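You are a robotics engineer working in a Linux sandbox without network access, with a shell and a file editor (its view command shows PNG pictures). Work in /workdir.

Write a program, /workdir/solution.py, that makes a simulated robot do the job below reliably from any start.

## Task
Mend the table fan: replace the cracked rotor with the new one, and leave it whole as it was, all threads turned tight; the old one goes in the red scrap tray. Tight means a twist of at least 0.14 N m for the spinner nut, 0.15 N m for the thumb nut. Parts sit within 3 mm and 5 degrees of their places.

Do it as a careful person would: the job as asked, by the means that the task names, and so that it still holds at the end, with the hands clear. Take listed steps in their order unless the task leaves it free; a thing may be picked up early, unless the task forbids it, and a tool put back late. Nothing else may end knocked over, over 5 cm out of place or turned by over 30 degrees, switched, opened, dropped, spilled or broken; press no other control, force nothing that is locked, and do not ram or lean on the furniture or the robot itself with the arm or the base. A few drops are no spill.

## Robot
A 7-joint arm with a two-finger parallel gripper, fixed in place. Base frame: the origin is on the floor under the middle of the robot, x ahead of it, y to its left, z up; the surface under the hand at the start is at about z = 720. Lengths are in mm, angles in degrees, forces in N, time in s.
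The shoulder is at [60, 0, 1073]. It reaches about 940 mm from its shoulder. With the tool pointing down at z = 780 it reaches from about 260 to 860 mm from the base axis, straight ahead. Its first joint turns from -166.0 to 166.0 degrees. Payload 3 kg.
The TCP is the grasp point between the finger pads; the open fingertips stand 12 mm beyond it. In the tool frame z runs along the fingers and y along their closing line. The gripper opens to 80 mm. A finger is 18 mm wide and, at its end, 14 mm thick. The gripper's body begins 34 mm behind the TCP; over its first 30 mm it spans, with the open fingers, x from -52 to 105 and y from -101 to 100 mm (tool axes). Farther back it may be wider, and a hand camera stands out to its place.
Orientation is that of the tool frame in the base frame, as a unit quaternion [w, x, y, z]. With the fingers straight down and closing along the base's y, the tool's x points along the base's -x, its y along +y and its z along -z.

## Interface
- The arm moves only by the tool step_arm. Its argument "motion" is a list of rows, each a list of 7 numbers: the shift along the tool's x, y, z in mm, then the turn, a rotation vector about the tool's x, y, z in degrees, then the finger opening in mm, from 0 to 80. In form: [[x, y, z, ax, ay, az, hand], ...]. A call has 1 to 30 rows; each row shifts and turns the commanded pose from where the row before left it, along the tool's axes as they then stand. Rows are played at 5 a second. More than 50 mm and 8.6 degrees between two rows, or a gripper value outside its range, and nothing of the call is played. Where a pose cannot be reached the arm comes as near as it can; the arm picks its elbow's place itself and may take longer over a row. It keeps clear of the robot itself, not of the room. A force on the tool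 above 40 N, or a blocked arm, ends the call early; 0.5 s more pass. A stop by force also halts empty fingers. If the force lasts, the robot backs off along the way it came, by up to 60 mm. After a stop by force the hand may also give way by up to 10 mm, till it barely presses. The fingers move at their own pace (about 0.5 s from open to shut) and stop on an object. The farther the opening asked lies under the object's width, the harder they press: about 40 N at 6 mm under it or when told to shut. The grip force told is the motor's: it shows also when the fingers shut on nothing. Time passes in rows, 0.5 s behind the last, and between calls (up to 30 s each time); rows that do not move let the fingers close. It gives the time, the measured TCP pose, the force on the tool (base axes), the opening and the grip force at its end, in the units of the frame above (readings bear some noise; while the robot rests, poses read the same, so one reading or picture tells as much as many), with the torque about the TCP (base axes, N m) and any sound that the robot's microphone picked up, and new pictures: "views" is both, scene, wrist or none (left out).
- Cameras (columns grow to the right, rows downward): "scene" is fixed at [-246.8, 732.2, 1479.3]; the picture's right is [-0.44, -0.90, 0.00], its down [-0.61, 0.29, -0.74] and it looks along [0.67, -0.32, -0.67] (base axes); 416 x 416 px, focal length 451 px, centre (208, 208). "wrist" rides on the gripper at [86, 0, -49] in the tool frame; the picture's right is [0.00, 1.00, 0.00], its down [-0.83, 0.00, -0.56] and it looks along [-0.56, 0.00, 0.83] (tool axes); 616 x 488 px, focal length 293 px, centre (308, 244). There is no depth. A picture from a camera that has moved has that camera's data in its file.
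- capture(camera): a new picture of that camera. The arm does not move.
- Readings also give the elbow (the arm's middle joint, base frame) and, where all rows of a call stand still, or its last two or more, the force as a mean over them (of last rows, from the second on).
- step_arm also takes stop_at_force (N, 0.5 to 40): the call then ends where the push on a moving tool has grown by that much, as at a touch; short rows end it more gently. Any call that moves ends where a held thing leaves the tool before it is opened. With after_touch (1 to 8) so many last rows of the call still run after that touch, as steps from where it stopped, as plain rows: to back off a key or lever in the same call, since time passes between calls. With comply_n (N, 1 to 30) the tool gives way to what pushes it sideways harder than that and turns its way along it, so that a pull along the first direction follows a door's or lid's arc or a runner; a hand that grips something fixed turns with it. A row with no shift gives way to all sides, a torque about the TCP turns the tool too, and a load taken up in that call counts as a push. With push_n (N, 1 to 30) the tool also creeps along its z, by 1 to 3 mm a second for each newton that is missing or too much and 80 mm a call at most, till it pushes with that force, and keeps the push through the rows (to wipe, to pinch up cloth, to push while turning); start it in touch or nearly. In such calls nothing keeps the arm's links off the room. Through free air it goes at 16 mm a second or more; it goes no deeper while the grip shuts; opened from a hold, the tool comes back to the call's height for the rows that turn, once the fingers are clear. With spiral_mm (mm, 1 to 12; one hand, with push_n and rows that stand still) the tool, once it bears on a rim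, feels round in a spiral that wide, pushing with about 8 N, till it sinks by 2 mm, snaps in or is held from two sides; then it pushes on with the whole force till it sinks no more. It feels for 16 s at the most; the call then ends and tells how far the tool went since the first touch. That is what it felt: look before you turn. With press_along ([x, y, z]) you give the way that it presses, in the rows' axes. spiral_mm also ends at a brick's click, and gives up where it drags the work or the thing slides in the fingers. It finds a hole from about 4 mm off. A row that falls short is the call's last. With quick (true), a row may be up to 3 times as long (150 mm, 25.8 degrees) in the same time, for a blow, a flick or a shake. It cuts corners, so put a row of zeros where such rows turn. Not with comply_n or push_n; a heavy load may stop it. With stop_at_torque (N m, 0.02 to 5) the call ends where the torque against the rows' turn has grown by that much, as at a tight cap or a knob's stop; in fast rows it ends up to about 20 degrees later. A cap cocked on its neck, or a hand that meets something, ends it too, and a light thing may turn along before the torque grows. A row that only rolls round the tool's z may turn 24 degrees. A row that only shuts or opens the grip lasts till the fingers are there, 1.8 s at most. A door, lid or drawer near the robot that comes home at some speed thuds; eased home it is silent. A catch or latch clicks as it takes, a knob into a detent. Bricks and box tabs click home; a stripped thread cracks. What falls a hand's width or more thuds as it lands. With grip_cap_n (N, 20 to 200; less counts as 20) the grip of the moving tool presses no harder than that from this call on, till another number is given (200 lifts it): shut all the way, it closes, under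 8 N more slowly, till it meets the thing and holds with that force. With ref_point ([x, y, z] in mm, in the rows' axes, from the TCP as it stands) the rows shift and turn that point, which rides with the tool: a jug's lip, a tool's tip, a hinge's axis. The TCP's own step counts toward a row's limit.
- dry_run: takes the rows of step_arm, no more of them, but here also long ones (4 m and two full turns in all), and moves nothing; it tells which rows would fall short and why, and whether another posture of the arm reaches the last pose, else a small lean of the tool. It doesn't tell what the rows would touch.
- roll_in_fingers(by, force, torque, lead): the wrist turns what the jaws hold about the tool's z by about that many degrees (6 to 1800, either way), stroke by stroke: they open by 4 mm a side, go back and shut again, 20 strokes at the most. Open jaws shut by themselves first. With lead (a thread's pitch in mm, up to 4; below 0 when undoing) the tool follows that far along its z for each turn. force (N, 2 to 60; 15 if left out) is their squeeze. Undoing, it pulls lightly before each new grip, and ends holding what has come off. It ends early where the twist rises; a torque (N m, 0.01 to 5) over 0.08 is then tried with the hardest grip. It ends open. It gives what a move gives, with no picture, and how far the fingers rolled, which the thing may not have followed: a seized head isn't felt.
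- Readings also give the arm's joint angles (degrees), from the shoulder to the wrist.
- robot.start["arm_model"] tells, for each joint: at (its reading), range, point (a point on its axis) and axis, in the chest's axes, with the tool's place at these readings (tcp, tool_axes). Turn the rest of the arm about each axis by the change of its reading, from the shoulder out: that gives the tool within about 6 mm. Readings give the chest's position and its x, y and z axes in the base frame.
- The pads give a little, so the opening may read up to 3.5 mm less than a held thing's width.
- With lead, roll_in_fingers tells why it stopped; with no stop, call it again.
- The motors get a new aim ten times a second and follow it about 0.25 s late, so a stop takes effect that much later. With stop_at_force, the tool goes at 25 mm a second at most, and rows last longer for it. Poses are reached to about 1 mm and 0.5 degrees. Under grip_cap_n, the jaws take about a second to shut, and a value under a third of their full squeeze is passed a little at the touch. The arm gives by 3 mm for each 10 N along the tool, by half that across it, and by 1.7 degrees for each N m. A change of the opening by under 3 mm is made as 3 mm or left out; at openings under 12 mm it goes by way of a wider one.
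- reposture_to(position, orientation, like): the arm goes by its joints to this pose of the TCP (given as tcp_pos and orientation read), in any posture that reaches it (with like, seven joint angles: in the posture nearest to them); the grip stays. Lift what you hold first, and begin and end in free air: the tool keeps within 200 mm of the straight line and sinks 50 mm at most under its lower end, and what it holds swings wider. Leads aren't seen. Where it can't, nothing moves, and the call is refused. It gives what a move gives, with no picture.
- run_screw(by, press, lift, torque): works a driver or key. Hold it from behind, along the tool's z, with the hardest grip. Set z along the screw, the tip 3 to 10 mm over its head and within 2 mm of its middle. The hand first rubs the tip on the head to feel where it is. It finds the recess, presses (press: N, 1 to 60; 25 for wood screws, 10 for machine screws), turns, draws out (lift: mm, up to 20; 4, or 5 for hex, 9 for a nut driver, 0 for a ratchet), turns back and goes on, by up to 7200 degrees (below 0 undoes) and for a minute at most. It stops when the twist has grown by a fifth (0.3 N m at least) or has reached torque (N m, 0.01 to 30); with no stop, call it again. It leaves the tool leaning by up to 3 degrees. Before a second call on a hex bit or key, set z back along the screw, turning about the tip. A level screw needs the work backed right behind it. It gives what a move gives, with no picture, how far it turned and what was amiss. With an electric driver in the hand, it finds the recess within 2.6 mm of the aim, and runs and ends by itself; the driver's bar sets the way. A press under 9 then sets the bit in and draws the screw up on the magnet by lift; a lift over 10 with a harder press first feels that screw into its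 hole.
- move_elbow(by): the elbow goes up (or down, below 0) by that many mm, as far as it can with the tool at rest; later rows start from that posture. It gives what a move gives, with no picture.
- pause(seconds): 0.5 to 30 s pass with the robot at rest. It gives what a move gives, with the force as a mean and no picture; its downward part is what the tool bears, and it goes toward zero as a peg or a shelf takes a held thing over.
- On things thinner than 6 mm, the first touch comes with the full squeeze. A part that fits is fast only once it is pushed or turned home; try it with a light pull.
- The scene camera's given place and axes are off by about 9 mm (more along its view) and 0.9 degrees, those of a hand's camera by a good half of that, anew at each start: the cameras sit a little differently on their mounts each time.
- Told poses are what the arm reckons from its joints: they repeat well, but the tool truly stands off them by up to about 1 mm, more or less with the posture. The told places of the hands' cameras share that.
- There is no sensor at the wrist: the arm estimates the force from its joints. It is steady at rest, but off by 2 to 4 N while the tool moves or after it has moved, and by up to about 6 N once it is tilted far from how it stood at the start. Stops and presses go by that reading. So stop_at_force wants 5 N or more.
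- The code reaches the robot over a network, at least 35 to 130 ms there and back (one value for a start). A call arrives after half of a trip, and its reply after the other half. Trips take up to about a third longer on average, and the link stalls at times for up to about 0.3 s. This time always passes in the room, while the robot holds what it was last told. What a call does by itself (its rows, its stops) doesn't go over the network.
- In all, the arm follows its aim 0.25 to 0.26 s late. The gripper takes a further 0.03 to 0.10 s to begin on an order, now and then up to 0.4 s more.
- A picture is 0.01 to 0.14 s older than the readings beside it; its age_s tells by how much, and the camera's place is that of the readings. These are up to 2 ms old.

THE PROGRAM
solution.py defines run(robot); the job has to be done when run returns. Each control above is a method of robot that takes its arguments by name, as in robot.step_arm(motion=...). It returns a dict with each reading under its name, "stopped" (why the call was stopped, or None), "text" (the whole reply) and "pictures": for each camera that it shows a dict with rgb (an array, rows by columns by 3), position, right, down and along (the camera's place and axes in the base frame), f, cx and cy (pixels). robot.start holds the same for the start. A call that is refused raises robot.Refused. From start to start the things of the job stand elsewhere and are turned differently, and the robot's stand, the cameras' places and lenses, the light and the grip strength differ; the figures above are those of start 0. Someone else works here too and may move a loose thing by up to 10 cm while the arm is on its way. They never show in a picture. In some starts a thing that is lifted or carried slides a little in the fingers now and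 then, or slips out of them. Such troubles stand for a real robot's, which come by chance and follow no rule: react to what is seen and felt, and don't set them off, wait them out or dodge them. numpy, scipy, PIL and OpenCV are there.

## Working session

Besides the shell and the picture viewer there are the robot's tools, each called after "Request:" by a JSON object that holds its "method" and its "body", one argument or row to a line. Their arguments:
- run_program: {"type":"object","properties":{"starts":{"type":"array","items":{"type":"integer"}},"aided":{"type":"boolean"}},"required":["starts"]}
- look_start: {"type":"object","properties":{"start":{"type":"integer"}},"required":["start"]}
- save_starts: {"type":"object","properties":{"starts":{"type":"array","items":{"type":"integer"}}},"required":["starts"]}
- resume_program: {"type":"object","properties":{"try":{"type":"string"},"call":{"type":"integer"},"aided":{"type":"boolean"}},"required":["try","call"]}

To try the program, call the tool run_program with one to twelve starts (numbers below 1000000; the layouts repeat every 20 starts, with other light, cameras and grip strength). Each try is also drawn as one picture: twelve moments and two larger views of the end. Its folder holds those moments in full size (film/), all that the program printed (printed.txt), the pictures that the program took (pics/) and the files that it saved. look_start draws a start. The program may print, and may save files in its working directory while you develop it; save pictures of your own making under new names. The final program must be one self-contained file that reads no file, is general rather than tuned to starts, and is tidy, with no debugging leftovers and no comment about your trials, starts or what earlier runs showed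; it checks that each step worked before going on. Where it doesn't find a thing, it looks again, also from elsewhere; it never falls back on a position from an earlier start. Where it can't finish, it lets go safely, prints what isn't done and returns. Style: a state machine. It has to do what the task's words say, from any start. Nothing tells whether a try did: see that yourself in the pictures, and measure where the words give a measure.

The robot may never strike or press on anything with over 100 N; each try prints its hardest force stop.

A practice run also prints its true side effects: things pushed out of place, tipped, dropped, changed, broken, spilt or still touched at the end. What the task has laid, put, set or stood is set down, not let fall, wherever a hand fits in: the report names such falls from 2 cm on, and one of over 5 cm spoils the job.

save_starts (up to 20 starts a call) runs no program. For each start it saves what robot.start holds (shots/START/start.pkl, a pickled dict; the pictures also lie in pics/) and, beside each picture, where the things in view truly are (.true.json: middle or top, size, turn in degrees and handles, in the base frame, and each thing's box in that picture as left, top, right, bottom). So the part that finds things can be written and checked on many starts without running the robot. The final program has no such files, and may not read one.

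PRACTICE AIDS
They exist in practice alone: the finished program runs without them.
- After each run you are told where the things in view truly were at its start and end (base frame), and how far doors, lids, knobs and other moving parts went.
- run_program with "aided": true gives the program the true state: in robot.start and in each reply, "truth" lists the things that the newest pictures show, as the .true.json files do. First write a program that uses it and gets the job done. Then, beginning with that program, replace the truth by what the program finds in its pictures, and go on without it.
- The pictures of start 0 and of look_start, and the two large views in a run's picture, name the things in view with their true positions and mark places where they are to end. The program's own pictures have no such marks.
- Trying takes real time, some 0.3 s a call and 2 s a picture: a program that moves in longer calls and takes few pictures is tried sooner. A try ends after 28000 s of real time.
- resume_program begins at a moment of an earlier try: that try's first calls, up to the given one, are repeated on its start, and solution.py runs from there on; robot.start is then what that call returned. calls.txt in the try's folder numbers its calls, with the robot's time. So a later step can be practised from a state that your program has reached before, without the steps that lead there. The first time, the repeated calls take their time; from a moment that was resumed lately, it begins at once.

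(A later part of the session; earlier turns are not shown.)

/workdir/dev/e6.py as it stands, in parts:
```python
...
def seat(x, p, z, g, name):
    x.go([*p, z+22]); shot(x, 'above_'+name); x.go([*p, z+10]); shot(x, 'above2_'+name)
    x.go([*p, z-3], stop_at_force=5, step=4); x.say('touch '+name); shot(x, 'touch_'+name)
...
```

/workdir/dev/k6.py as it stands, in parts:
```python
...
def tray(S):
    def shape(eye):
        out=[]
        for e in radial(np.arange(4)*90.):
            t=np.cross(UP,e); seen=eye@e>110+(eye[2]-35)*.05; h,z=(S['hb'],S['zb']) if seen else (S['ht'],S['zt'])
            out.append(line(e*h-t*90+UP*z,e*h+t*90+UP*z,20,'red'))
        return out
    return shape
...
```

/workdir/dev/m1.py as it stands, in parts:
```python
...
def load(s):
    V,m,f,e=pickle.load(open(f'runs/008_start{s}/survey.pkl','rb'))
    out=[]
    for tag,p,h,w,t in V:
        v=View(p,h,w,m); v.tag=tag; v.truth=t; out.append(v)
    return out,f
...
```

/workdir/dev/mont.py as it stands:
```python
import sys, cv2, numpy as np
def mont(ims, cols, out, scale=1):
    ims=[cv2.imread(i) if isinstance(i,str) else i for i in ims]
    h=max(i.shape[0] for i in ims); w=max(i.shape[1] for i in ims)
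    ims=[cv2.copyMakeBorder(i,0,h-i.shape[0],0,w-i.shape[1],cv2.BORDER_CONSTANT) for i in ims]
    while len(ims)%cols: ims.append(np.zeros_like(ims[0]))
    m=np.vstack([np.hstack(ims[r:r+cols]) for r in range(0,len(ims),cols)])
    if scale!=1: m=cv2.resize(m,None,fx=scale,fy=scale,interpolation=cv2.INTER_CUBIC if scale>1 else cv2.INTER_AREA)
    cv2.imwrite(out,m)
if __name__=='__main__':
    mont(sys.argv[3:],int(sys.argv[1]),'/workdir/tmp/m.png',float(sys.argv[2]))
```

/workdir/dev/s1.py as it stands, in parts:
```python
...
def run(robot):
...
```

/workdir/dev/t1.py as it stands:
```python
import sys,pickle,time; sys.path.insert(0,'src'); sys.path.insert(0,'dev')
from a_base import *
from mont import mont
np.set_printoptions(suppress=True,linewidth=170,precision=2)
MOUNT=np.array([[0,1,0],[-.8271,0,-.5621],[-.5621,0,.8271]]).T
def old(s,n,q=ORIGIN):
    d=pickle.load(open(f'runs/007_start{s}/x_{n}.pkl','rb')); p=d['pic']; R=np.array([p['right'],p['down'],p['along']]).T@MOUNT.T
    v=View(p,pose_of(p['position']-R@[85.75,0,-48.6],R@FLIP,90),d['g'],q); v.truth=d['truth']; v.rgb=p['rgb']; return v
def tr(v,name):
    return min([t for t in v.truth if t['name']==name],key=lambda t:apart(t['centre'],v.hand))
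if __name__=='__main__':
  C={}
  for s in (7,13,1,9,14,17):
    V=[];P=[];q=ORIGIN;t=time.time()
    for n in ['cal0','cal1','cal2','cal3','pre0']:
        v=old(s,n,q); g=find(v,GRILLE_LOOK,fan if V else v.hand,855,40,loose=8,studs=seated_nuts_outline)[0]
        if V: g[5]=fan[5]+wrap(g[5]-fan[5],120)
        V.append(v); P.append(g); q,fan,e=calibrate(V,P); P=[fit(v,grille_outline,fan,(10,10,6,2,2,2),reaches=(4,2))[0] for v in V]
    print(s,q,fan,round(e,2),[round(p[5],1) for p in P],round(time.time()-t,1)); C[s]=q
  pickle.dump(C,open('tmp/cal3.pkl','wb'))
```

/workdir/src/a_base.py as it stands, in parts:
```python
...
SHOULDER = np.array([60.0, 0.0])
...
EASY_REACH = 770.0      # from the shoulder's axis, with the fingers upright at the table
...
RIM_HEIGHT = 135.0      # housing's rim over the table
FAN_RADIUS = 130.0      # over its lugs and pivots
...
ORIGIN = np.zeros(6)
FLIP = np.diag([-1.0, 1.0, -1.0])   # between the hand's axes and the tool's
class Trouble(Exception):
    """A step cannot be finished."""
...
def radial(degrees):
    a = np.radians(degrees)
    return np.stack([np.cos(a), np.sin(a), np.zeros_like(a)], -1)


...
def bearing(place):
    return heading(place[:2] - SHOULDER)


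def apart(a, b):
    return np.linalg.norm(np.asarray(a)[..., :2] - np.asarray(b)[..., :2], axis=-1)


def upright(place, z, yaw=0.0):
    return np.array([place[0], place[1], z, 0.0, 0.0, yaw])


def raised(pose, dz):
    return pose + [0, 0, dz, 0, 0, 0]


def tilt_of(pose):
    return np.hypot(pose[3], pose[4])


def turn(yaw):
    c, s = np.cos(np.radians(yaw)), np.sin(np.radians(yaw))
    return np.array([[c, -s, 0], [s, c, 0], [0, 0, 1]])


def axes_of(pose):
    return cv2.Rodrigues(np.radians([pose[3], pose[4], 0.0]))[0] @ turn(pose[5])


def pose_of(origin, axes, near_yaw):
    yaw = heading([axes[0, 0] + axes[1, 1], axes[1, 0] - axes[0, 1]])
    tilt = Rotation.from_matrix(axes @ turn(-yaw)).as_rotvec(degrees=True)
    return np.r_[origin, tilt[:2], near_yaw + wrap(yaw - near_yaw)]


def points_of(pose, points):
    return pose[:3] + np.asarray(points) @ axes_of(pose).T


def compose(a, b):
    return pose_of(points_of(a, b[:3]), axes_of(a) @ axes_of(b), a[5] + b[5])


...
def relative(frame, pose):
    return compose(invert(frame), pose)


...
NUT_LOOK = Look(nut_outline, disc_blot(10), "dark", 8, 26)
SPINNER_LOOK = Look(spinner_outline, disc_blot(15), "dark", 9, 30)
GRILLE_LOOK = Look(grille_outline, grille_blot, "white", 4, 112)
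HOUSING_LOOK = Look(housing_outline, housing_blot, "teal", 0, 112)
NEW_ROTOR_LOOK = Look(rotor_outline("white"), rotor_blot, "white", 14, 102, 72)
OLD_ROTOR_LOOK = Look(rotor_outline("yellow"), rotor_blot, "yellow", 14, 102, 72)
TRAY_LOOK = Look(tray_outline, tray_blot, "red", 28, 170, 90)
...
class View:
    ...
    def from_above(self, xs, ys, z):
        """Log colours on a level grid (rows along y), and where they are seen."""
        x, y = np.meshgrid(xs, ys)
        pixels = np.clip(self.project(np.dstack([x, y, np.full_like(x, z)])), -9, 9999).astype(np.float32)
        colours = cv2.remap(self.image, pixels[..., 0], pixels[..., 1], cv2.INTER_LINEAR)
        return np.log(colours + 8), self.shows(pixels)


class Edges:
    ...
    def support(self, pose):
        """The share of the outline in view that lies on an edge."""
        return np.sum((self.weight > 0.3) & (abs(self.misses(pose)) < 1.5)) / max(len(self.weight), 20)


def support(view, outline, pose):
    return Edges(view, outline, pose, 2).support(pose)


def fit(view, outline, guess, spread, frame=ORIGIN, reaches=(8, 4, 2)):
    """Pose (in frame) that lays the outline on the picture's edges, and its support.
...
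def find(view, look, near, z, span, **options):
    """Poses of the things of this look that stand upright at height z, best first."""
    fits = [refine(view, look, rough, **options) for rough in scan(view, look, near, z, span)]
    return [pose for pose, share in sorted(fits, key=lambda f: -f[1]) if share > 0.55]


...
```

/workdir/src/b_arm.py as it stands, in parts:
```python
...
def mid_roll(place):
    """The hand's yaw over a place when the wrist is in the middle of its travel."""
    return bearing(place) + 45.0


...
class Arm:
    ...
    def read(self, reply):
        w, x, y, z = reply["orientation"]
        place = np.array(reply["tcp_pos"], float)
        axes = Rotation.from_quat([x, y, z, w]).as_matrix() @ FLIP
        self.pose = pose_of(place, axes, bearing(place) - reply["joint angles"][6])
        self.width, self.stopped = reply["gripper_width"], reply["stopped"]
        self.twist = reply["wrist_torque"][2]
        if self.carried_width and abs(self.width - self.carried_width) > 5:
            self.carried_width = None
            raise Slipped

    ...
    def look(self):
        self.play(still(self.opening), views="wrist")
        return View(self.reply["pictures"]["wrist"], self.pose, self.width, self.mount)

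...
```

View /workdir/tmp/m.png

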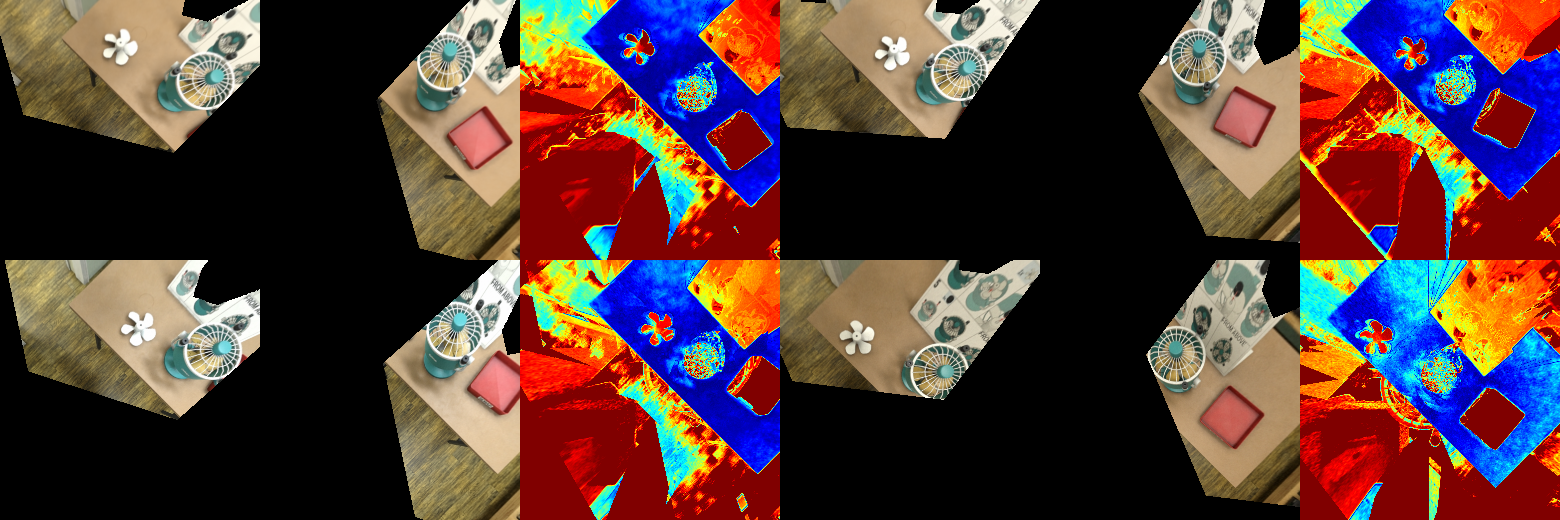

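```bash
cd /workdir && cat > src/c_table.py <<'EOF'


# --------------------------------------------------------------------- table

CELL = 5.0
GRID = np.arange(-900.0, 901.0, CELL)
CELLS = np.dstack(np.meshgrid(GRID, GRID)) + SHOULDER
HAND_PRINT = np.array([[x, y, 0] for x in (-45, 0, 52) for y in (-101, -50, 0, 50, 101)]
                      + [[-105, y, 0] for y in (-40, 0, 40)], float)


def distance_to(mask):
    return CELL * cv2.distanceTransform((~mask).astype(np.uint8), cv2.DIST_L2, 5)


def opened(mask, size):
    return cv2.morphologyEx(mask.astype(np.uint8), cv2.MORPH_OPEN, np.ones((size, size), np.uint8)) > 0


def tray_distance(tray):
    inside = abs((CELLS - tray[:2]) @ turn(tray[5])[:2, :2])
    return np.linalg.norm(np.maximum(inside - TRAY_SIDE / 2, 0), axis=-1)


def bare_table(views, fan):
    """Cells that some view shows as smooth and coloured like the table round the fan."""
    shades, smooth = [], []
    for view in views:
        colours, seen = view.from_above(*(SHOULDER[:, None] + GRID), fan[2] - RIM_HEIGHT)
        shades.append(colours @ np.array([[1, -1, 0], [0, 1, -1], [0.03, 0.04, 0.03]]).T)
        rough = cv2.morphologyEx(colours.mean(-1), cv2.MORPH_GRADIENT, np.ones((3, 3), np.uint8))
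        smooth.append(seen & (rough < 0.1))
    shades, smooth = np.array(shades), np.array(smooth)
    round_fan = abs(apart(CELLS, fan) - 165) < 25
    like = np.linalg.norm(shades - np.median(shades[smooth & round_fan], 0), axis=-1) < 0.12
    bare = np.any([opened(patch, 3) for patch in like & smooth], 0)
    _, labels = cv2.connectedComponents(opened(bare, 5).astype(np.uint8), connectivity=4)
    table = np.bincount(labels[round_fan & (labels > 0)]).argmax()
    return ~opened(labels != table, 3)


class Table:
    """A map of the table top: where it is, and where unknown, maybe tall things stand on it."""

    def __init__(self, views, fan, tray, rotor):
        known = (apart(CELLS, fan) < FAN_RADIUS + 25) | (apart(CELLS, rotor) < 115) | (tray_distance(tray) < 45)
        bare = bare_table(views, fan)
        top = np.zeros(bare.shape, np.uint8)
        cv2.fillConvexPoly(top, cv2.convexHull(cv2.findNonZero(bare.astype(np.uint8))), 1)
        self.to_edge = distance_to(top == 0)
        self.to_unknown = distance_to(opened((self.to_edge > 30) & ~bare & ~known, 5))
EOF
cat > dev/m2.py <<'EOF'
from m1 import *
exec(open('src/b_arm.py').read()); TRAY_SIDE=222; exec(open('src/c_table.py').read())
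import m1
if __name__=='__main__':
  L=[];out={}
  for s in S:
    V,f=load(s); t=time.time()
    R=[(p,support(v,TRAY_LOOK.outline,p),v.tag) for v in V[-2:] for p in find(v,TRAY_LOOK,f,720,450)]
    N=[(p,support(v,NEW_ROTOR_LOOK.outline,p),v.tag) for v in V[-2:] for p in find(v,NEW_ROTOR_LOOK,f,720,450)]
    t1=time.time()-t
    print(s,'tray',[(p[[0,1,5]],round(q,2),g) for p,q,g in R],'rot',[(p[[0,1,5]],round(q,2),g) for p,q,g in N],round(t1,1))
    if not R or not N: continue
    T=Table(V,f,R[0][0],N[0][0]); b=bare_table(V,f); out[s]=(T,f,R[0][0],N[0][0])
    im=np.zeros(b.shape+(3,),np.uint8); im[T.to_edge>0]=(90,90,90); im[b]=(160,190,220); im[T.to_unknown==0]=(0,0,255); im[abs(apart(CELLS,SHOULDER)-770)<3]=(0,255,0)
    L.append(im[110:,110:][::-1])
  mont(L,6,'tmp/m.png',1)
  pickle.dump({s:(v[0].__dict__,)+v[1:] for s,v in out.items()},open('tmp/tables.pkl','wb'))
EOF
python3 dev/m2.py
```

```text
0 tray [(array([698.1 , 226.87,   9.21]), np.float64(0.89), 'b16'), (array([709.18, 228.66,   9.13]), np.float64(0.71), 'b16')] rot [(array([298.46, 680.01,  60.57]), np.float64(1.0), 'b76'), (array([298.47, 680.13,  60.68]), np.float64(1.0), 'b76'), (array([298.52, 680.1 ,  60.68]), np.float64(1.0), 'b76')] 3.3
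2 tray [(array([725.79, 245.98,  36.57]), np.float64(0.89), 'b16'), (array([737.04, 254.32,  36.55]), np.float64(0.65), 'b16')] rot [(array([242.76, 702.32,  65.34]), np.float64(1.0), 'b76'), (array([242.73, 702.5 ,  -6.24]), np.float64(1.0), 'b76'), (array([242.83, 702.44,  -6.25]), np.float64(1.0), 'b76'), (array([242.72, 702.16,  65.15]), np.float64(1.0), 'b76')] 3.1
4 tray [(array([717.5 , 281.85,  59.32]), np.float64(0.75), 'b21'), (array([717.24, 281.37,  59.26]), np.float64(0.75), 'b21')] rot [(array([266.07, 698.16,   0.91]), np.float64(1.0), 'b81'), (array([266.14, 698.25,   1.02]), np.float64(1.0), 'b81')] 3.4
8 tray [(array([620.28, 272.36,  37.68]), np.float64(0.89), 'b21')] rot [(array([241.93, 675.96,  31.2 ]), np.float64(1.0), 'b81'), (array([241.92, 676.19,  31.42]), np.float64(1.0), 'b81'), (array([241.93, 675.73,  30.91]), np.float64(1.0), 'b81')] 3.3
12 tray [(array([654.26, 348.55,  62.87]), np.float64(0.89), 'b25'), (array([659.13, 357.97,  62.81]), np.float64(0.62), 'b25')] rot [(array([207.75, 674.99,  43.94]), np.float64(1.0), 'b85'), (array([207.77, 675.13,  44.09]), np.float64(1.0), 'b85'), (array([207.8 , 674.89,  43.78]), np.float64(1.0), 'b85'), (array([672.65, 593.12,  51.63]), np.float64(0.58), 'b85')] 3.1
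16 tray [(array([828.82, 318.06,  52.14]), np.float64(0.89), 'b12'), (array([840.21, 332.34,  52.41]), np.float64(0.64), 'b12')] rot [(array([337.81, 598.36,  41.44]), np.float64(1.0), 'b72'), (array([337.8 , 598.53,  41.8 ]), np.float64(1.0), 'b72')] 3.1
1 tray [(array([592.92, 158.64,  50.05]), np.float64(1.0), 'b23')] rot [(array([ 36.73, 548.86,  22.16]), np.float64(1.0), 'b83'), (array([ 36.71, 548.76,  22.16]), np.float64(1.0), 'b83'), (array([ 36.65, 548.96,  22.32]), np.float64(1.0), 'b83')] 2.7
3 tray [(array([695.29, 252.51,  73.87]), np.float64(0.82), 'b16'), (array([695.48, 252.51,  73.85]), np.float64(0.82), 'b16')] rot [(array([332.31, 637.96,   9.31]), np.float64(1.0), 'b76'), (array([332.35, 638.07,   9.44]), np.float64(1.0), 'b76'), (array([332.29, 637.85,   9.16]), np.float64(1.0), 'b76'), (array([332.36, 637.97,   9.44]), np.float64(1.0), 'b76')] 3.1
6 tray [(array([725.64, 154.68,  14.57]), np.float64(0.88), 'b11'), (array([738.84, 158.15,  14.55]), np.float64(0.64), 'b11')] rot [(array([374.24, 614.32,  29.31]), np.float64(1.0), 'b71'), (array([374.23, 614.43,  29.58]), np.float64(1.0), 'b71'), (array([374.24, 614.21,  29.31]), np.float64(1.0), 'b71')] 2.9
11 tray [(array([618.97, 231.85,  36.83]), np.float64(0.89), 'b23')] rot [(array([122.18, 521.5 ,  38.79]), np.float64(1.0), 'b83'), (array([122.19, 521.56,  38.86]), np.float64(1.0), 'b83'), (array([122.16, 521.54,  38.86]), np.float64(1.0), 'b83'), (array([122.21, 521.5 ,  38.79]), np.float64(1.0), 'b83')] 2.8
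18 tray [(array([613.53, 144.99,  66.56]), np.float64(0.98), 'b22')] rot [(array([196.86, 577.77,  68.15]), np.float64(1.0), 'b82'), (array([196.78, 577.83,  -3.68]), np.float64(1.0), 'b82'), (array([196.8 , 577.75,  68.02]), np.float64(1.0), 'b82'), (array([196.89, 577.82,  -3.71]), np.float64(1.0), 'b82')] 2.6
19 tray [(array([602.58, 252.99,  37.18]), np.float64(0.89), 'b27')] rot [(array([241.96, 670.37,  58.38]), np.float64(1.0), 'b87'), (array([241.97, 670.49,  58.5 ]), np.float64(1.0), 'b87'), (array([242.04, 670.47,  58.49]), np.float64(1.0), 'b87')] 2.6
```

View /workdir/tmp/m.png

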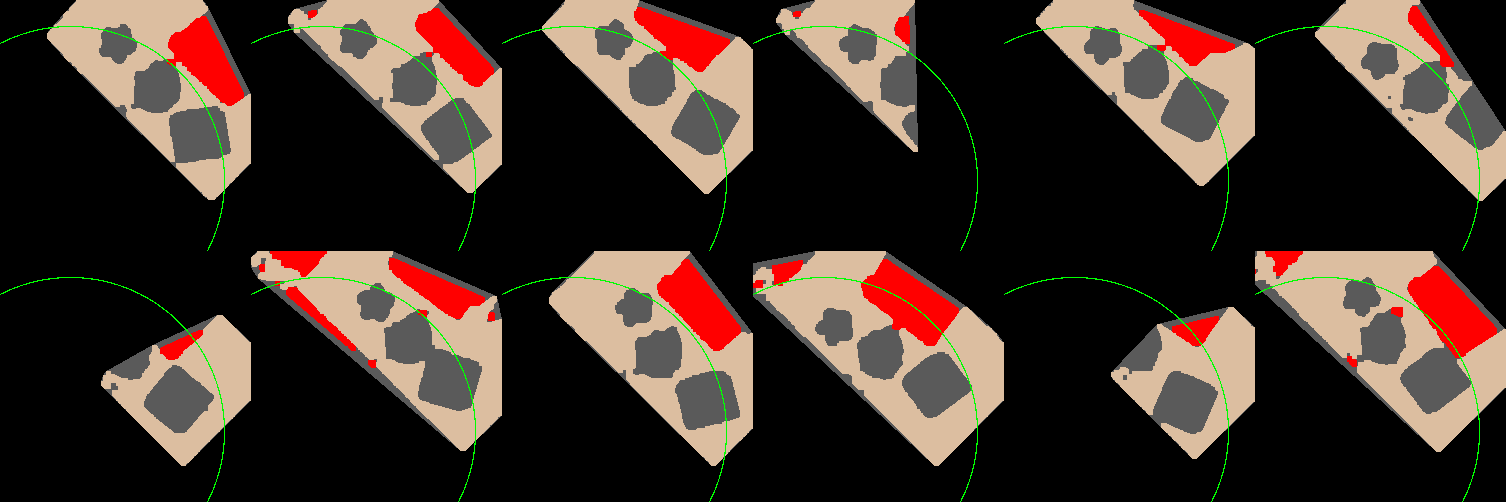

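```bash
cd /workdir && cat > dev/m3.py <<'EOF'
from m2 import *
L=[]
for s in (3,19,8):
    V,fan=load(s)
    shades,smooth,cols=[],[],[]
    for view in V:
        colours, seen = view.from_above(*(SHOULDER[:, None] + GRID), fan[2] - RIM_HEIGHT)
        shades.append(colours @ np.array([[1, -1, 0], [0, 1, -1], [0.03, 0.04, 0.03]]).T)
        rough = cv2.morphologyEx(colours.mean(-1), cv2.MORPH_GRADIENT, np.ones((3, 3), np.uint8))
        smooth.append(seen & (rough < 0.1)); cols.append(((np.exp(colours)-8)*seen[...,None]).astype(np.uint8)[...,::-1].copy())
    shades, smooth = np.array(shades), np.array(smooth)
    rf = abs(apart(CELLS, fan) - 165) < 25
    like = np.linalg.norm(shades - np.median(shades[smooth & rf], 0), axis=-1) < 0.12
    for im,p in list(zip(cols,like&smooth))[-8:]:
        p=opened(p,3); im[p]=im[p]//2+np.array([0,110,0],np.uint8); L.append(im[130:,100:][::-1])
mont(L,8,'tmp/m.png',.75)
EOF
python3 dev/m3.py
```

```text
(no output)
```

View /workdir/tmp/m.png

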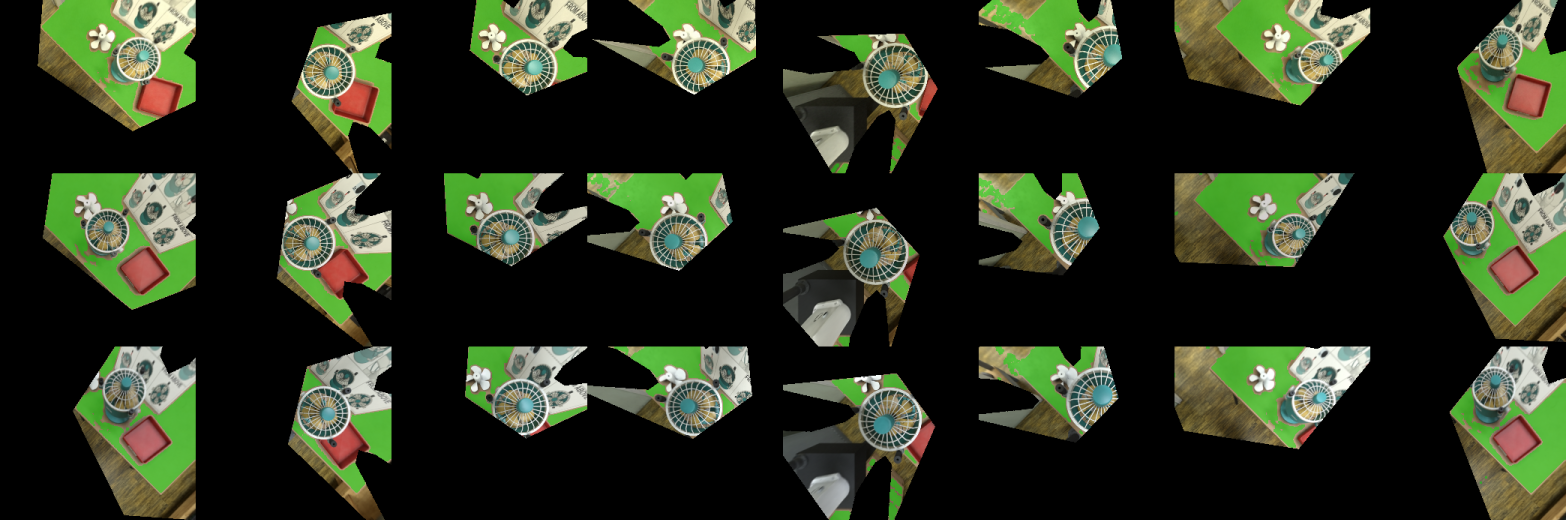

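```bash
cd /workdir && cat > src/c_table.py <<'EOF'


# --------------------------------------------------------------------- table

CELL = 5.0
GRID = np.arange(-900.0, 901.0, CELL)
CELLS = np.dstack(np.meshgrid(GRID, GRID)) + SHOULDER
HAND_PRINT = np.array([[x, y, 0] for x in (-52, 0, 52) for y in (-101, -50, 0, 50, 101)]
                      + [[-105, y, 0] for y in (-50, 0, 50)], float)


def distance_to(mask):
    return CELL * cv2.distanceTransform((~mask).astype(np.uint8), cv2.DIST_L2, 5)


def without_specks(mask, size):
    return cv2.morphologyEx(mask.astype(np.uint8), cv2.MORPH_OPEN, np.ones((size, size), np.uint8)) > 0


def to_tray(tray):
    inside = abs((CELLS - tray[:2]) @ turn(tray[5])[:2, :2])
    return np.linalg.norm(np.maximum(inside - TRAY_SIDE / 2, 0), axis=-1)


def bare_table(views, fan):
    """Cells that some view shows from above as smooth and coloured like the table round the fan."""
    z = fan[2] - RIM_HEIGHT
    shades, smooth = [], []
    for view in views:
        colours, seen = view.from_above(*(SHOULDER[:, None] + GRID), z)
        shades.append(colours @ np.array([[1, -1, 0], [0, 1, -1], [0.03, 0.04, 0.03]]).T)
        rough = cv2.morphologyEx(colours.mean(-1), cv2.MORPH_GRADIENT, np.ones((3, 3), np.uint8))
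        smooth.append(seen & (rough < 0.1) & (apart(CELLS, view.eye) < 1.4 * (view.eye[2] - z)))
    shades, smooth = np.array(shades), np.array(smooth)
    round_fan = abs(apart(CELLS, fan) - 165) < 25
    like = np.linalg.norm(shades - np.median(shades[smooth & round_fan], 0), axis=-1) < 0.12
    bare = np.any([without_specks(patch, 3) for patch in like & smooth], 0)
    _, labels = cv2.connectedComponents(without_specks(bare, 5).astype(np.uint8), connectivity=4)
    touching = np.flatnonzero(np.bincount(labels[round_fan]) > 20)
    return np.isin(labels, touching) & (labels > 0)


class Table:
    """A map of the table's top, and of the unknown, maybe tall things on it."""

    def __init__(self, views, fan, tray, rotor):
        bare = bare_table(views, fan)
        top = np.zeros(bare.shape, np.uint8)
        cv2.fillConvexPoly(top, cv2.convexHull(cv2.findNonZero(bare.astype(np.uint8))), 1)
        known = (apart(CELLS, fan) < FAN_RADIUS + 40) | (apart(CELLS, rotor) < 120) | (to_tray(tray) < 45)
        self.to_edge = distance_to(top == 0)
        self.to_unknown = distance_to(without_specks((self.to_edge > 20) & ~bare & ~known, 7))

    def room(self, radius, fan, tray, others):
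        """How much room a part of this radius and the hand over it have to spare at each cell."""
        reach = apart(CELLS, SHOULDER)
        margins = [apart(CELLS, fan) - FAN_RADIUS - max(radius, 85),
                   self.to_unknown - max(radius, 85),
                   to_tray(tray) - max(radius, 35),
                   self.to_edge - 25 - radius / 3,
                   EASY_REACH - reach, reach - 320]
        margins += [apart(CELLS, place) - size - max(radius, 35) for place, size in others]
        return np.min(margins, 0)

    def spot(self, *needs):
        """The roomy place that is nearest to the robot and the fan."""
        room, fan = self.room(*needs), needs[1]
        if room.max() < -12:
            raise Trouble("no room on the table")
        way = apart(CELLS, fan) + apart(CELLS, SHOULDER) / 2
        return CELLS[np.unravel_index(np.argmax(12 * np.minimum(room, 30) - way), room.shape)]

    def hand_yaw(self, place, fan, liked):
        """A yaw near the liked one that keeps the hand off the fan and other tall things."""
        def merit(yaw):
            points = points_of(upright(place, 0, yaw), HAND_PRINT)
            cells = (points[:, :2] - CELLS[0, 0]) / CELL
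            unknown = map_coordinates(self.to_unknown, cells.T[::-1], order=1, mode="nearest")
            gap = min(unknown.min(), apart(points, fan).min() - FAN_RADIUS)
            return min(gap, 25) - abs(yaw - liked) / 20
        return max([liked, *(mid_roll(place) + np.arange(-120, 121, 10))], key=merit)
EOF
cat > dev/m2.py <<'EOF'
from m1 import *
exec(open('src/b_arm.py').read()); TRAY_SIDE=222; exec(open('src/c_table.py').read())
import os
def draw(T,b,f,tray,rot,spots):
    im=np.zeros(b.shape+(3,),np.uint8); im[T.to_edge>0]=(90,90,90); im[b]=(160,190,220); im[T.to_unknown==0]=(0,0,255); im[abs(apart(CELLS,SHOULDER)-770)<3]=(0,255,0)
    px=lambda p:tuple(int(v) for v in np.round((p[:2]-CELLS[0,0])/CELL))
    cv2.circle(im,px(f),26,(200,200,0),1); cv2.circle(im,px(rot),17,(255,255,255),1); im[abs(to_tray(tray)-3)<3]=(0,0,160)
    for p,r,y in spots:
        cv2.circle(im,px(p),int(r/CELL),(255,0,0),1)
        H=points_of(upright(p,0,y),HAND_PRINT); cv2.polylines(im,[cv2.convexHull(np.array([px(h) for h in H]))],True,(0,120,0),1)
    return im[110:,110:][::-1]
if __name__=='__main__':
  L=[]; K=pickle.load(open('tmp/tables.pkl','rb'))
  for s in S:
    V,f=load(s); _,_,tray,rot=K[s]
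    t=time.time(); T=Table(V,f,tray,rot); b=bare_table(V,f)
    others=[(rot,88)]; spots=[]; out=[]
    for r in (125,11,11,11,16):
        p=T.spot(r,f,tray,others); rm=T.room(r,f,tray,others)[tuple(np.round((p-CELLS[0,0])/CELL).astype(int)[::-1])]
        y=T.hand_yaw(p,f,bearing(p)); others.append((p,r)); spots.append((p,r,y)); out.append(f'{p} room {rm:.0f} yaw {y-bearing(p):.0f}')
    print(s,' | '.join(out),f'{time.time()-t:.1f}')
    L.append(draw(T,b,f,tray,rot,spots))
  mont(L,6,'tmp/m.png',1)
EOF
python3 dev/m2.py
```

```text
0 [ 60. 725.] room 28 yaw 0 | [245. 495.] room 30 yaw -55 | [525. 205.] room 25 yaw 45 | [190. 550.] room 32 yaw 0 | [280. 545.] room 13 yaw -75 1.1
2 [285. 510.] room -17 yaw -45 | [385. 670.] room 21 yaw -25 | [530. 250.] room 10 yaw 45 | [760.  50.] room 31 yaw 0 | [565. 210.] room 5 yaw 0 1.3
4 [ 35. 745.] room 23 yaw 0 | [500. 235.] room 31 yaw 45 | [210. 535.] room 31 yaw -55 | [570. 165.] room 30 yaw 0 | [155. 590.] room 32 yaw 0 0.9
8 [ 20. 750.] room 17 yaw 0 | [210. 525.] room 29 yaw -55 | [155. 565.] room 18 yaw 0 | [225. 475.] room 6 yaw -55 | [445. 255.] room 3 yaw 35 1.0
12 [690.  65.] room 7 yaw 0 | [450. 275.] room 24 yaw 35 | [510. 225.] room 30 yaw 0 | [180. 535.] room 17 yaw -55 | [ 55. 680.] room 30 yaw 0 1.3
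16 [135. 730.] room 29 yaw 0 | [605. 200.] room 31 yaw 55 | [680. 210.] room 30 yaw 0 | [670. 135.] room 30 yaw 0 | [325. 460.] room 16 yaw -45 0.9
1 [145. 750.] room 15 yaw 0 | [105. 415.] room 27 yaw -65 | [380. 135.] room 22 yaw 45 | [190. 565.] room 30 yaw -35 | [425.  85.] room 18 yaw 0 0.9
3 [ 95. 695.] room 31 yaw 0 | [245. 495.] room 30 yaw -55 | [510. 210.] room 19 yaw 45 | [205. 550.] room 22 yaw 0 | [655.  80.] room 30 yaw 0 1.1
6 [130. 590.] room 31 yaw 0 | [245. 425.] room 30 yaw -45 | [535. 130.] room 31 yaw 55 | [280. 490.] room 20 yaw -75 | [575.  75.] room 19 yaw 0 1.1
11 [405. 125.] room -1 yaw 0 | [110. 385.] room 13 yaw -65 | [560.  15.] room 30 yaw 0 | [-30. 545.] room 31 yaw 0 | [145. 675.] room 31 yaw -35 0.9
18 [-25. 680.] room 31 yaw 0 | [430. 165.] room 30 yaw 45 | [140. 445.] room 21 yaw -65 | [665. 315.] room 30 yaw 25 | [380. 185.] room 7 yaw 45 1.1
19 [  0. 650.] room 30 yaw 0 | [395. 200.] room 31 yaw 45 | [105. 490.] room 29 yaw -65 | [450. 145.] room 31 yaw 0 | [505.  90.] room 30 yaw 0 1.1
```

View /workdir/tmp/m.png

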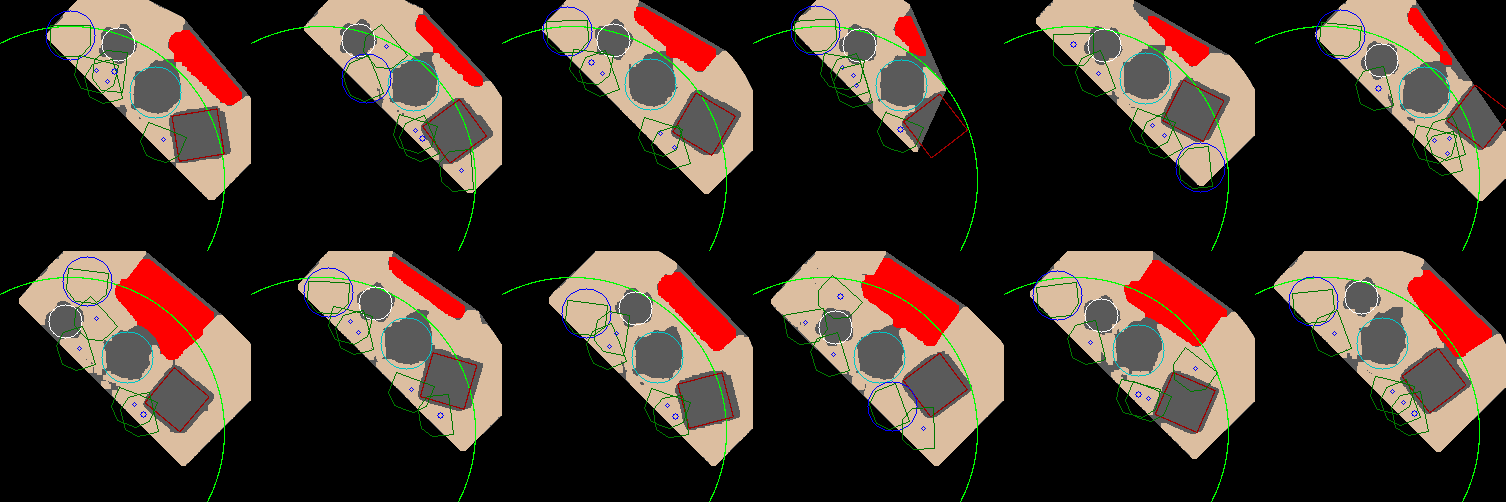

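```bash
cd /workdir && wc -l src/* && cat > dev/t4.py <<'EOF'
from t1 import *
C=pickle.load(open('tmp/cal3.pkl','rb'))
for s in (7,13,1,9,14,17):
    v=old(s,'cal2',C[s]); fan=find(v,GRILLE_LOOK,v.hand,855,40,loose=8,studs=seated_nuts_outline)[0]; z=fan[2]; out=[]
    for n in ['pre0','off0','pre1','off1','pre2','off2','open2','spoff','spon']:
        try: v=old(s,n,C[s])
        except FileNotFoundError: continue
        nut=n[:3] in('pre','off')
        f,q=fit(v,grille_outline if nut else housing_outline,upright(fan,z,fan[5]),(3,3,.7,.25,.25,2))
        fan=f
        if nut: seat=min([compose(f,upright(114*radial(a),4)) for a in (0.,120.,240.)],key=lambda p:apart(p,v.hand))
        else: seat=compose(f,raised(ORIGIN,-9))
        F=[fit(v,nut_outline if nut else spinner_outline,raised(ORIGIN,r),(.25,.25,4,0,0,0),upright(seat,seat[2]),(6,3,2)) for r in (0,3,6)]
        p,qq=max(F,key=lambda f:f[1]); t=tr(v,'thumb nut' if nut else 'spinner nut')
        out.append(f"{n} fan{q:.2f} rise {p[2]:.1f}/{t['foot_top_z'][0]-(859 if nut else 846):.0f} q{qq:.2f}")
    print(s,' | '.join(out))
EOF
python3 dev/t4.py
cat > dev/mock.py <<'EOF'
import sys,pickle,random; sys.path.insert(0,'tmp'); sys.path.insert(0,'dev')
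import lib; from lib import *
import m1
def make(s,slip=0.,seed=0,mover=0.):
    rnd=random.Random(seed)
    V,fan=m1.load(s); _,_,tray,rot=pickle.load(open('tmp/tables.pkl','rb'))[s]
    table=Table(V,fan,tray,rot); fan=upright(fan,855,45.)
    class O:
        def __init__(s,look,pose,w,top,pitch=0,travel=0,seat=None): s.look,s.pose,s.w,s.top,s.pitch,s.travel,s.seat=look,pose,w,top,pitch,travel,seat; s.rise=0 if pitch else None; s.tw=.2
    seats=[compose(fan,upright(114*radial(a),4)) for a in (0.,120.,240.)]
    W=[O(NUT_LOOK,p.copy(),21,15,1,6,p) for p in seats]+[O(GRILLE_LOOK,fan.copy(),42,40),O(SPINNER_LOOK,raised(fan,-9),31,19,1.25,7,raised(fan,-9)),O(OLD_ROTOR_LOOK,raised(fan,-47),42,38),O(NEW_ROTOR_LOOK,upright(rot,720),42,38)]
    fixed=[O(HOUSING_LOOK,fan,0,0),O(TRAY_LOOK,upright(tray,720,tray[5]),0,0)]
    def floor(o):
        if o.look is NUT_LOOK:
            for p in seats:
                if apart(p,o.pose)<2: return p[2]+6,p
        elif apart(o.pose,fan)<2: return {GRILLE_LOOK:855,SPINNER_LOOK:853}.get(o.look,808),raised(fan,-9)
        return (724 if apart(o.pose,tray)<100 else 720),None
    class R:
        class Refused(Exception): pass
        def __init__(s): s.p=upright([360,330],1060,0); s.o=80; s.h=None; s.t=0; s.n=0; s.tz=0; s.start=s.rep(None)
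        def rep(s,st):
            q=Rotation.from_matrix(axes_of(s.p)@FLIP).as_quat(); j=bearing(s.p)-s.p[5]
            assert -205<j<115,('roll',j); assert apart(s.p,SHOULDER)<800+3.6*tilt_of(s.p),('reach',s.p)
            return dict(tcp_pos=s.p[:3].copy(),orientation=[q[3],*q[:3]],gripper_width=s.h.w if s.h else s.o,stopped=st,wrist_torque=[0,0,s.tz],pictures={'wrist':None},**{'joint angles':[0]*6+[j]})
        def drop(s):
            o=s.h; s.h=None; s.tz=0
            if o.rise is None:
                z,p=floor(o); o.pose=upright(o.pose,z,o.pose[5])
                if o.pitch and p is not None: o.rise=o.travel; o.seat=p; o.pose[:2]=p[:2]
        def step_arm(s,motion,stop_at_force=None,stop_at_torque=None,**k):
            assert 1<=len(motion)<=30; s.t+=.6; s.n+=1
            for r in motion:
                r=np.array(r); pure=not r[[0,1,3,4]].any(); s.t+=.2+.4*(r[6]!=s.o)
                assert np.linalg.norm(r[:3])<=50 and np.linalg.norm(r[3:6])<=(24 if pure else 8.6) and 0<=r[6]<=80,r
                s.o=r[6]
                if s.h and s.o>s.h.w: s.drop()
                if not s.h:
                    for o in W:
                        if s.o<o.w and apart(o.pose,s.p)<5+tilt_of(s.p) and -5<s.p[2]-o.pose[2]-o.top<10: s.h=o; s.rel=relative(s.p,o.pose)
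                T=axes_of(s.p)@FLIP; p=pose_of(s.p[:3]+T@r[:3],T@Rotation.from_rotvec(r[3:6],degrees=True).as_matrix()@FLIP,s.p[5]); o=s.h
                if o and o.rise is not None and not(o.rise>=o.travel and p[2]>s.p[2]+1):
                    if p[2]>s.p[2]+1: return s.rep('force')
                    o.rise=np.clip(o.rise-o.pitch*(s.p[5]-p[5])/360,0,o.travel); o.pose=raised(o.seat,o.rise); s.tz=.3*(o.rise==0 and p[5]<s.p[5]); s.p=p; s.rel=relative(p,o.pose)
                    if s.tz and stop_at_torque: return s.rep('torque')
                    continue
                s.p=p
                if o:
                    o.rise=None; o.pose=compose(p,s.rel); z,_=floor(o)
                    if o.pose[2]<z: assert stop_at_force; s.p=raised(p,z-o.pose[2]); o.pose=compose(s.p,s.rel); return s.rep('force')
                    if rnd.random()<slip and apart(o.pose,fan)>200: s.drop(); return s.rep('left')
                elif rnd.random()<mover:
                    for o in W:
                        if o.pose[2]<721 and apart(o.pose,p)<20 and p[2]>o.pose[2]+o.top+15: o.pose[:2]+=[rnd.uniform(-60,60),rnd.uniform(-60,60)]
            return s.rep(None)
    class Vw:
        def __init__(s,pic,hand,w,m): s.hand=hand
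        def mask(s,*a): pass
    def ffit(view,outline,guess,spread,frame=ORIGIN,reaches=None):
        g=compose(frame,guess); o=min([o for o in W+fixed if o.look.outline is outline],key=lambda o:np.linalg.norm((o.pose-g)[:3]))
        if np.linalg.norm((o.pose-g)[:3])>12: return guess,.1
        p=relative(frame,o.pose); p[5]=nearest(p[5],guess[5],120) if spread[5] else guess[5]; return p,.9
    def ffind(view,look,near,z,span,least=0,**k): return [o.pose.copy() for o in W+fixed if o.look is look and apart(o.pose,near)<span*1.2 and abs(o.pose[2]-z)<6]
    lib.View=Vw; lib.fit=ffit; lib.find=ffind; lib.scan=ffind; lib.refine=lambda v,l,r,**k:(r,.9); lib.support=lambda *a:.9; lib.calibrate=lambda v,g:(ORIGIN,fan.copy(),.1); lib.Table=lambda *a:table
    lib.Job.clearest=lambda s,v,look:ffind(None,look,fan,720,500)[0]
    r=R(); j=lib.Job(r); tr=[]
    ob=j.back_off
    def bo(): tr.append(str(j.trouble)); return ob()
    j.back_off=bo; j.run(); print(s,f'{r.t:.0f}s',r.n,'calls',[o.rise for o in W if o.pitch],tr)
if __name__=='__main__':
    for s in (2,16,8,1): make(s)
    for k in range(4): make(3,.03,k,.1)
EOF
python3 dev/mock.py
```

```text
  540 src/a_base.py
   98 src/b_arm.py
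   85 src/c_table.py
  619 src/d_job.py
 1342 total
7 pre0 fan0.97 rise 0.4/0 q1.00 | off0 fan0.93 rise 6.4/6 q0.83 | pre1 fan0.88 rise 0.6/0 q0.99 | off1 fan0.70 rise 6.6/6 q0.92 | pre2 fan0.95 rise 0.5/0 q1.00 | off2 fan0.92 rise 6.4/6 q0.82 | open2 fan0.90 rise 0.3/0 q0.98 | spoff fan1.00 rise 7.2/8 q0.86 | spon fan0.91 rise 0.2/0 q1.00
13 pre0 fan0.98 rise 0.4/0 q0.99 | off0 fan0.95 rise 6.5/6 q0.86 | pre1 fan0.81 rise 0.6/0 q1.00 | off1 fan0.78 rise 6.6/6 q0.89 | pre2 fan0.92 rise 0.4/0 q0.94 | off2 fan0.93 rise 6.4/6 q0.97 | open2 fan0.99 rise 0.2/0 q0.98 | spoff fan0.98 rise 7.5/8 q0.86 | spon fan0.96 rise 0.1/0 q1.00
1 pre0 fan1.00 rise 0.3/0 q1.00 | off0 fan0.92 rise 6.2/6 q0.94 | pre1 fan0.84 rise 0.5/0 q0.97
9 pre0 fan0.99 rise 0.3/0 q1.00 | off0 fan0.90 rise 6.1/6 q0.93 | pre1 fan0.76 rise 0.7/0 q0.97
14 pre0 fan0.97 rise 0.2/0 q0.99 | off0 fan0.92 rise 6.2/6 q0.96 | pre1 fan0.78 rise 0.4/0 q0.96
17 pre0 fan0.99 rise 0.5/0 q0.97 | off0 fan0.94 rise 6.4/6 q0.97 | pre1 fan0.90 rise 0.7/0 q1.00Traceback (most recent call last):
  File "/workdir/dev/mock.py", line 71, in <module>
    for s in (2,16,8,1): make(s)
                         ~~~~^^^
  File "/workdir/dev/mock.py", line 69, in make
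    j.back_off=bo; j.run(); print(s,f'{r.t:.0f}s',r.n,'calls',[o.rise for o in W if o.pitch],tr)
                   ~~~~~^^
  File "/workdir/tmp/lib.py", line 813, in run
    state = getattr(self, state.name.lower())()
  File "/workdir/tmp/lib.py", line 1237, in screw_on
    free = self.spin(part, 1, rises[-1])
  File "/workdir/tmp/lib.py", line 962, in spin
    free = self.arm.play(stroke * thread.strokes, **({"stop_at_torque": 0.25} if way > 0 else {}))
  File "/workdir/tmp/lib.py", line 592, in play
    self.reply = self.robot.step_arm(motion=rows[first:first + 30], **options)
                 ~~~~~~~~~~~~~~~~~~~^^^^^^^^^^^^^^^^^^^^^^^^^^^^^^^^^^^^^^^^^^
  File "/workdir/dev/mock.py", line 50, in step_arm
    if o.pose[2]<z: assert stop_at_force; s.p=raised(p,z-o.pose[2]); o.pose=compose(s.p,s.rel); return s.rep('force')
                           ^^^^^^^^^^^^^
AssertionError
```

```bash
cd /workdir && sed -i 's/upright(STUD_CIRCLE \* radial(angle), 4, angle)/upright(STUD_CIRCLE * radial(angle), 4.3, angle)/' src/d_job.py && python3 - <<'EOF'
s=open('dev/mock.py').read()
s=s.replace("                if o and o.rise is not None and not","                if o and o.pitch and o.rise is None and floor(o)[1] is not None and o.pose[2]<floor(o)[0]+.1 and p[5]<s.p[5]-10: o.rise=o.travel; o.seat=floor(o)[1]\n                if o and o.rise is not None and not")
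s=s.replace("114*radial(a),4))","114*radial(a),4.3))")
open('dev/mock.py','w').write(s)
EOF
./build.sh && python3 dev/mock.py
```

```text
1342 tmp/lib.py
The fan has its new rotor and is closed tight; the cracked rotor lies in the tray.
2 1160s 546 calls [np.float64(0.0), np.float64(0.0), np.float64(0.0), np.float64(0.0)] []
The fan has its new rotor and is closed tight; the cracked rotor lies in the tray.
16 1149s 546 calls [np.float64(0.0), np.float64(0.0), np.float64(0.0), np.float64(0.0)] []
The fan has its new rotor and is closed tight; the cracked rotor lies in the tray.
8 1158s 546 calls [np.float64(0.0), np.float64(0.0), np.float64(0.0), np.float64(0.0)] []
The fan has its new rotor and is closed tight; the cracked rotor lies in the tray.
1 1154s 546 calls [np.float64(0.0), np.float64(0.0), np.float64(0.0), np.float64(0.0)] []
The fan has its new rotor and is closed tight; the cracked rotor lies in the tray.
3 1427s 761 calls [np.float64(0.0), np.float64(0.0), np.float64(0.0), np.float64(0.0)] ['the part has slipped out of the fingers', 'the part has slipped out of the fingers', 'the part has slipped out of the fingers', 'the part has slipped out of the fingers', 'the new rotor is not seen where it was', 'the new rotor is not seen where it was', 'the new rotor is not seen where it was', 'the new rotor is not seen where it was', 'the new rotor is not seen where it was', 'the new rotor is not seen where it was', 'the part has slipped out of the fingers', 'the spinner nut is not seen where it was', 'the spinner nut is not seen where it was', 'the spinner nut is not seen where it was', 'the grille is not seen where it was', 'the grille is not seen where it was', 'the grille is not seen where it was', 'the thumb nut is not seen where it was', 'the thumb nut is not seen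 where it was', 'the thumb nut is not seen where it was', 'the thumb nut is not seen where it was', 'the thumb nut is not seen where it was', 'the thumb nut is not seen where it was', 'the thumb nut is not seen where it was', 'the thumb nut is not seen where it was', 'the thumb nut is not seen where it was', 'the thumb nut is not seen where it was', 'the thumb nut is not seen where it was']
Stopped, because the thumb nut is not seen where it was. Not done:
- the thumb nut is still to go to the fan
- the thumb nut is still to go to the fan
- the thumb nut is still to go to the fan
3 868s 449 calls [None, None, None, np.float64(0.0)] ['the part has slipped out of the fingers', 'the thumb nut is not seen where it was', 'the grille is not seen where it was', 'the spinner nut is not seen where it was', 'the grille is not seen where it was', 'the grille is not seen where it was', 'the part has slipped out of the fingers', 'the thumb nut is not seen where it was', 'the thumb nut is not seen where it was', 'the thumb nut is not seen where it was', 'the thumb nut is not seen where it was', 'the thumb nut is not seen where it was', 'the thumb nut is not seen where it was', 'the thumb nut is not seen where it was']
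The fan has its new rotor and is closed tight; the cracked rotor lies in the tray.
3 1341s 678 calls [np.float64(0.0), np.float64(0.0), np.float64(0.0), np.float64(0.0)] ['the part has slipped out of the fingers', 'the new rotor is not seen where it was', 'the spinner nut is not seen where it was', 'the spinner nut is not seen where it was', 'the spinner nut is not seen where it was', 'the spinner nut is not seen where it was', 'the spinner nut is not seen where it was', 'the grille is not seen where it was', 'the grille is not seen where it was', 'the grille is not seen where it was', 'the thumb nut is not seen where it was', 'the thumb nut is not seen where it was', 'the thumb nut is not seen where it was', 'the thumb nut is not seen where it was', 'the thumb nut is not seen where it was']
Stopped, because the new rotor is not seen where it was. Not done:
- the new rotor is still to go to the fan
- the spinner nut is still to go to the fan
- the grille is still to go to the fan
- the thumb nut is still to go to the fan
- the thumb nut is still to go to the fan
- the thumb nut is still to go to the fan
3 639s 301 calls [None, None, None, None] ['the part has slipped out of the fingers', 'the part has slipped out of the fingers', 'the part has slipped out of the fingers', 'the part has slipped out of the fingers', 'the new rotor is not seen where it was', 'the new rotor is not seen where it was', 'the new rotor is not seen where it was', 'the new rotor is not seen where it was', 'the new rotor is not seen where it was', 'the new rotor is not seen where it was', 'the new rotor is not seen where it was', 'the new rotor is not seen where it was']
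```

```bash
cd /workdir && sed -i 's/^MOST_SETBACKS = 6 /MOST_SETBACKS = 8 /' src/d_job.py && ./build.sh
```

```text
1342 tmp/lib.py
```

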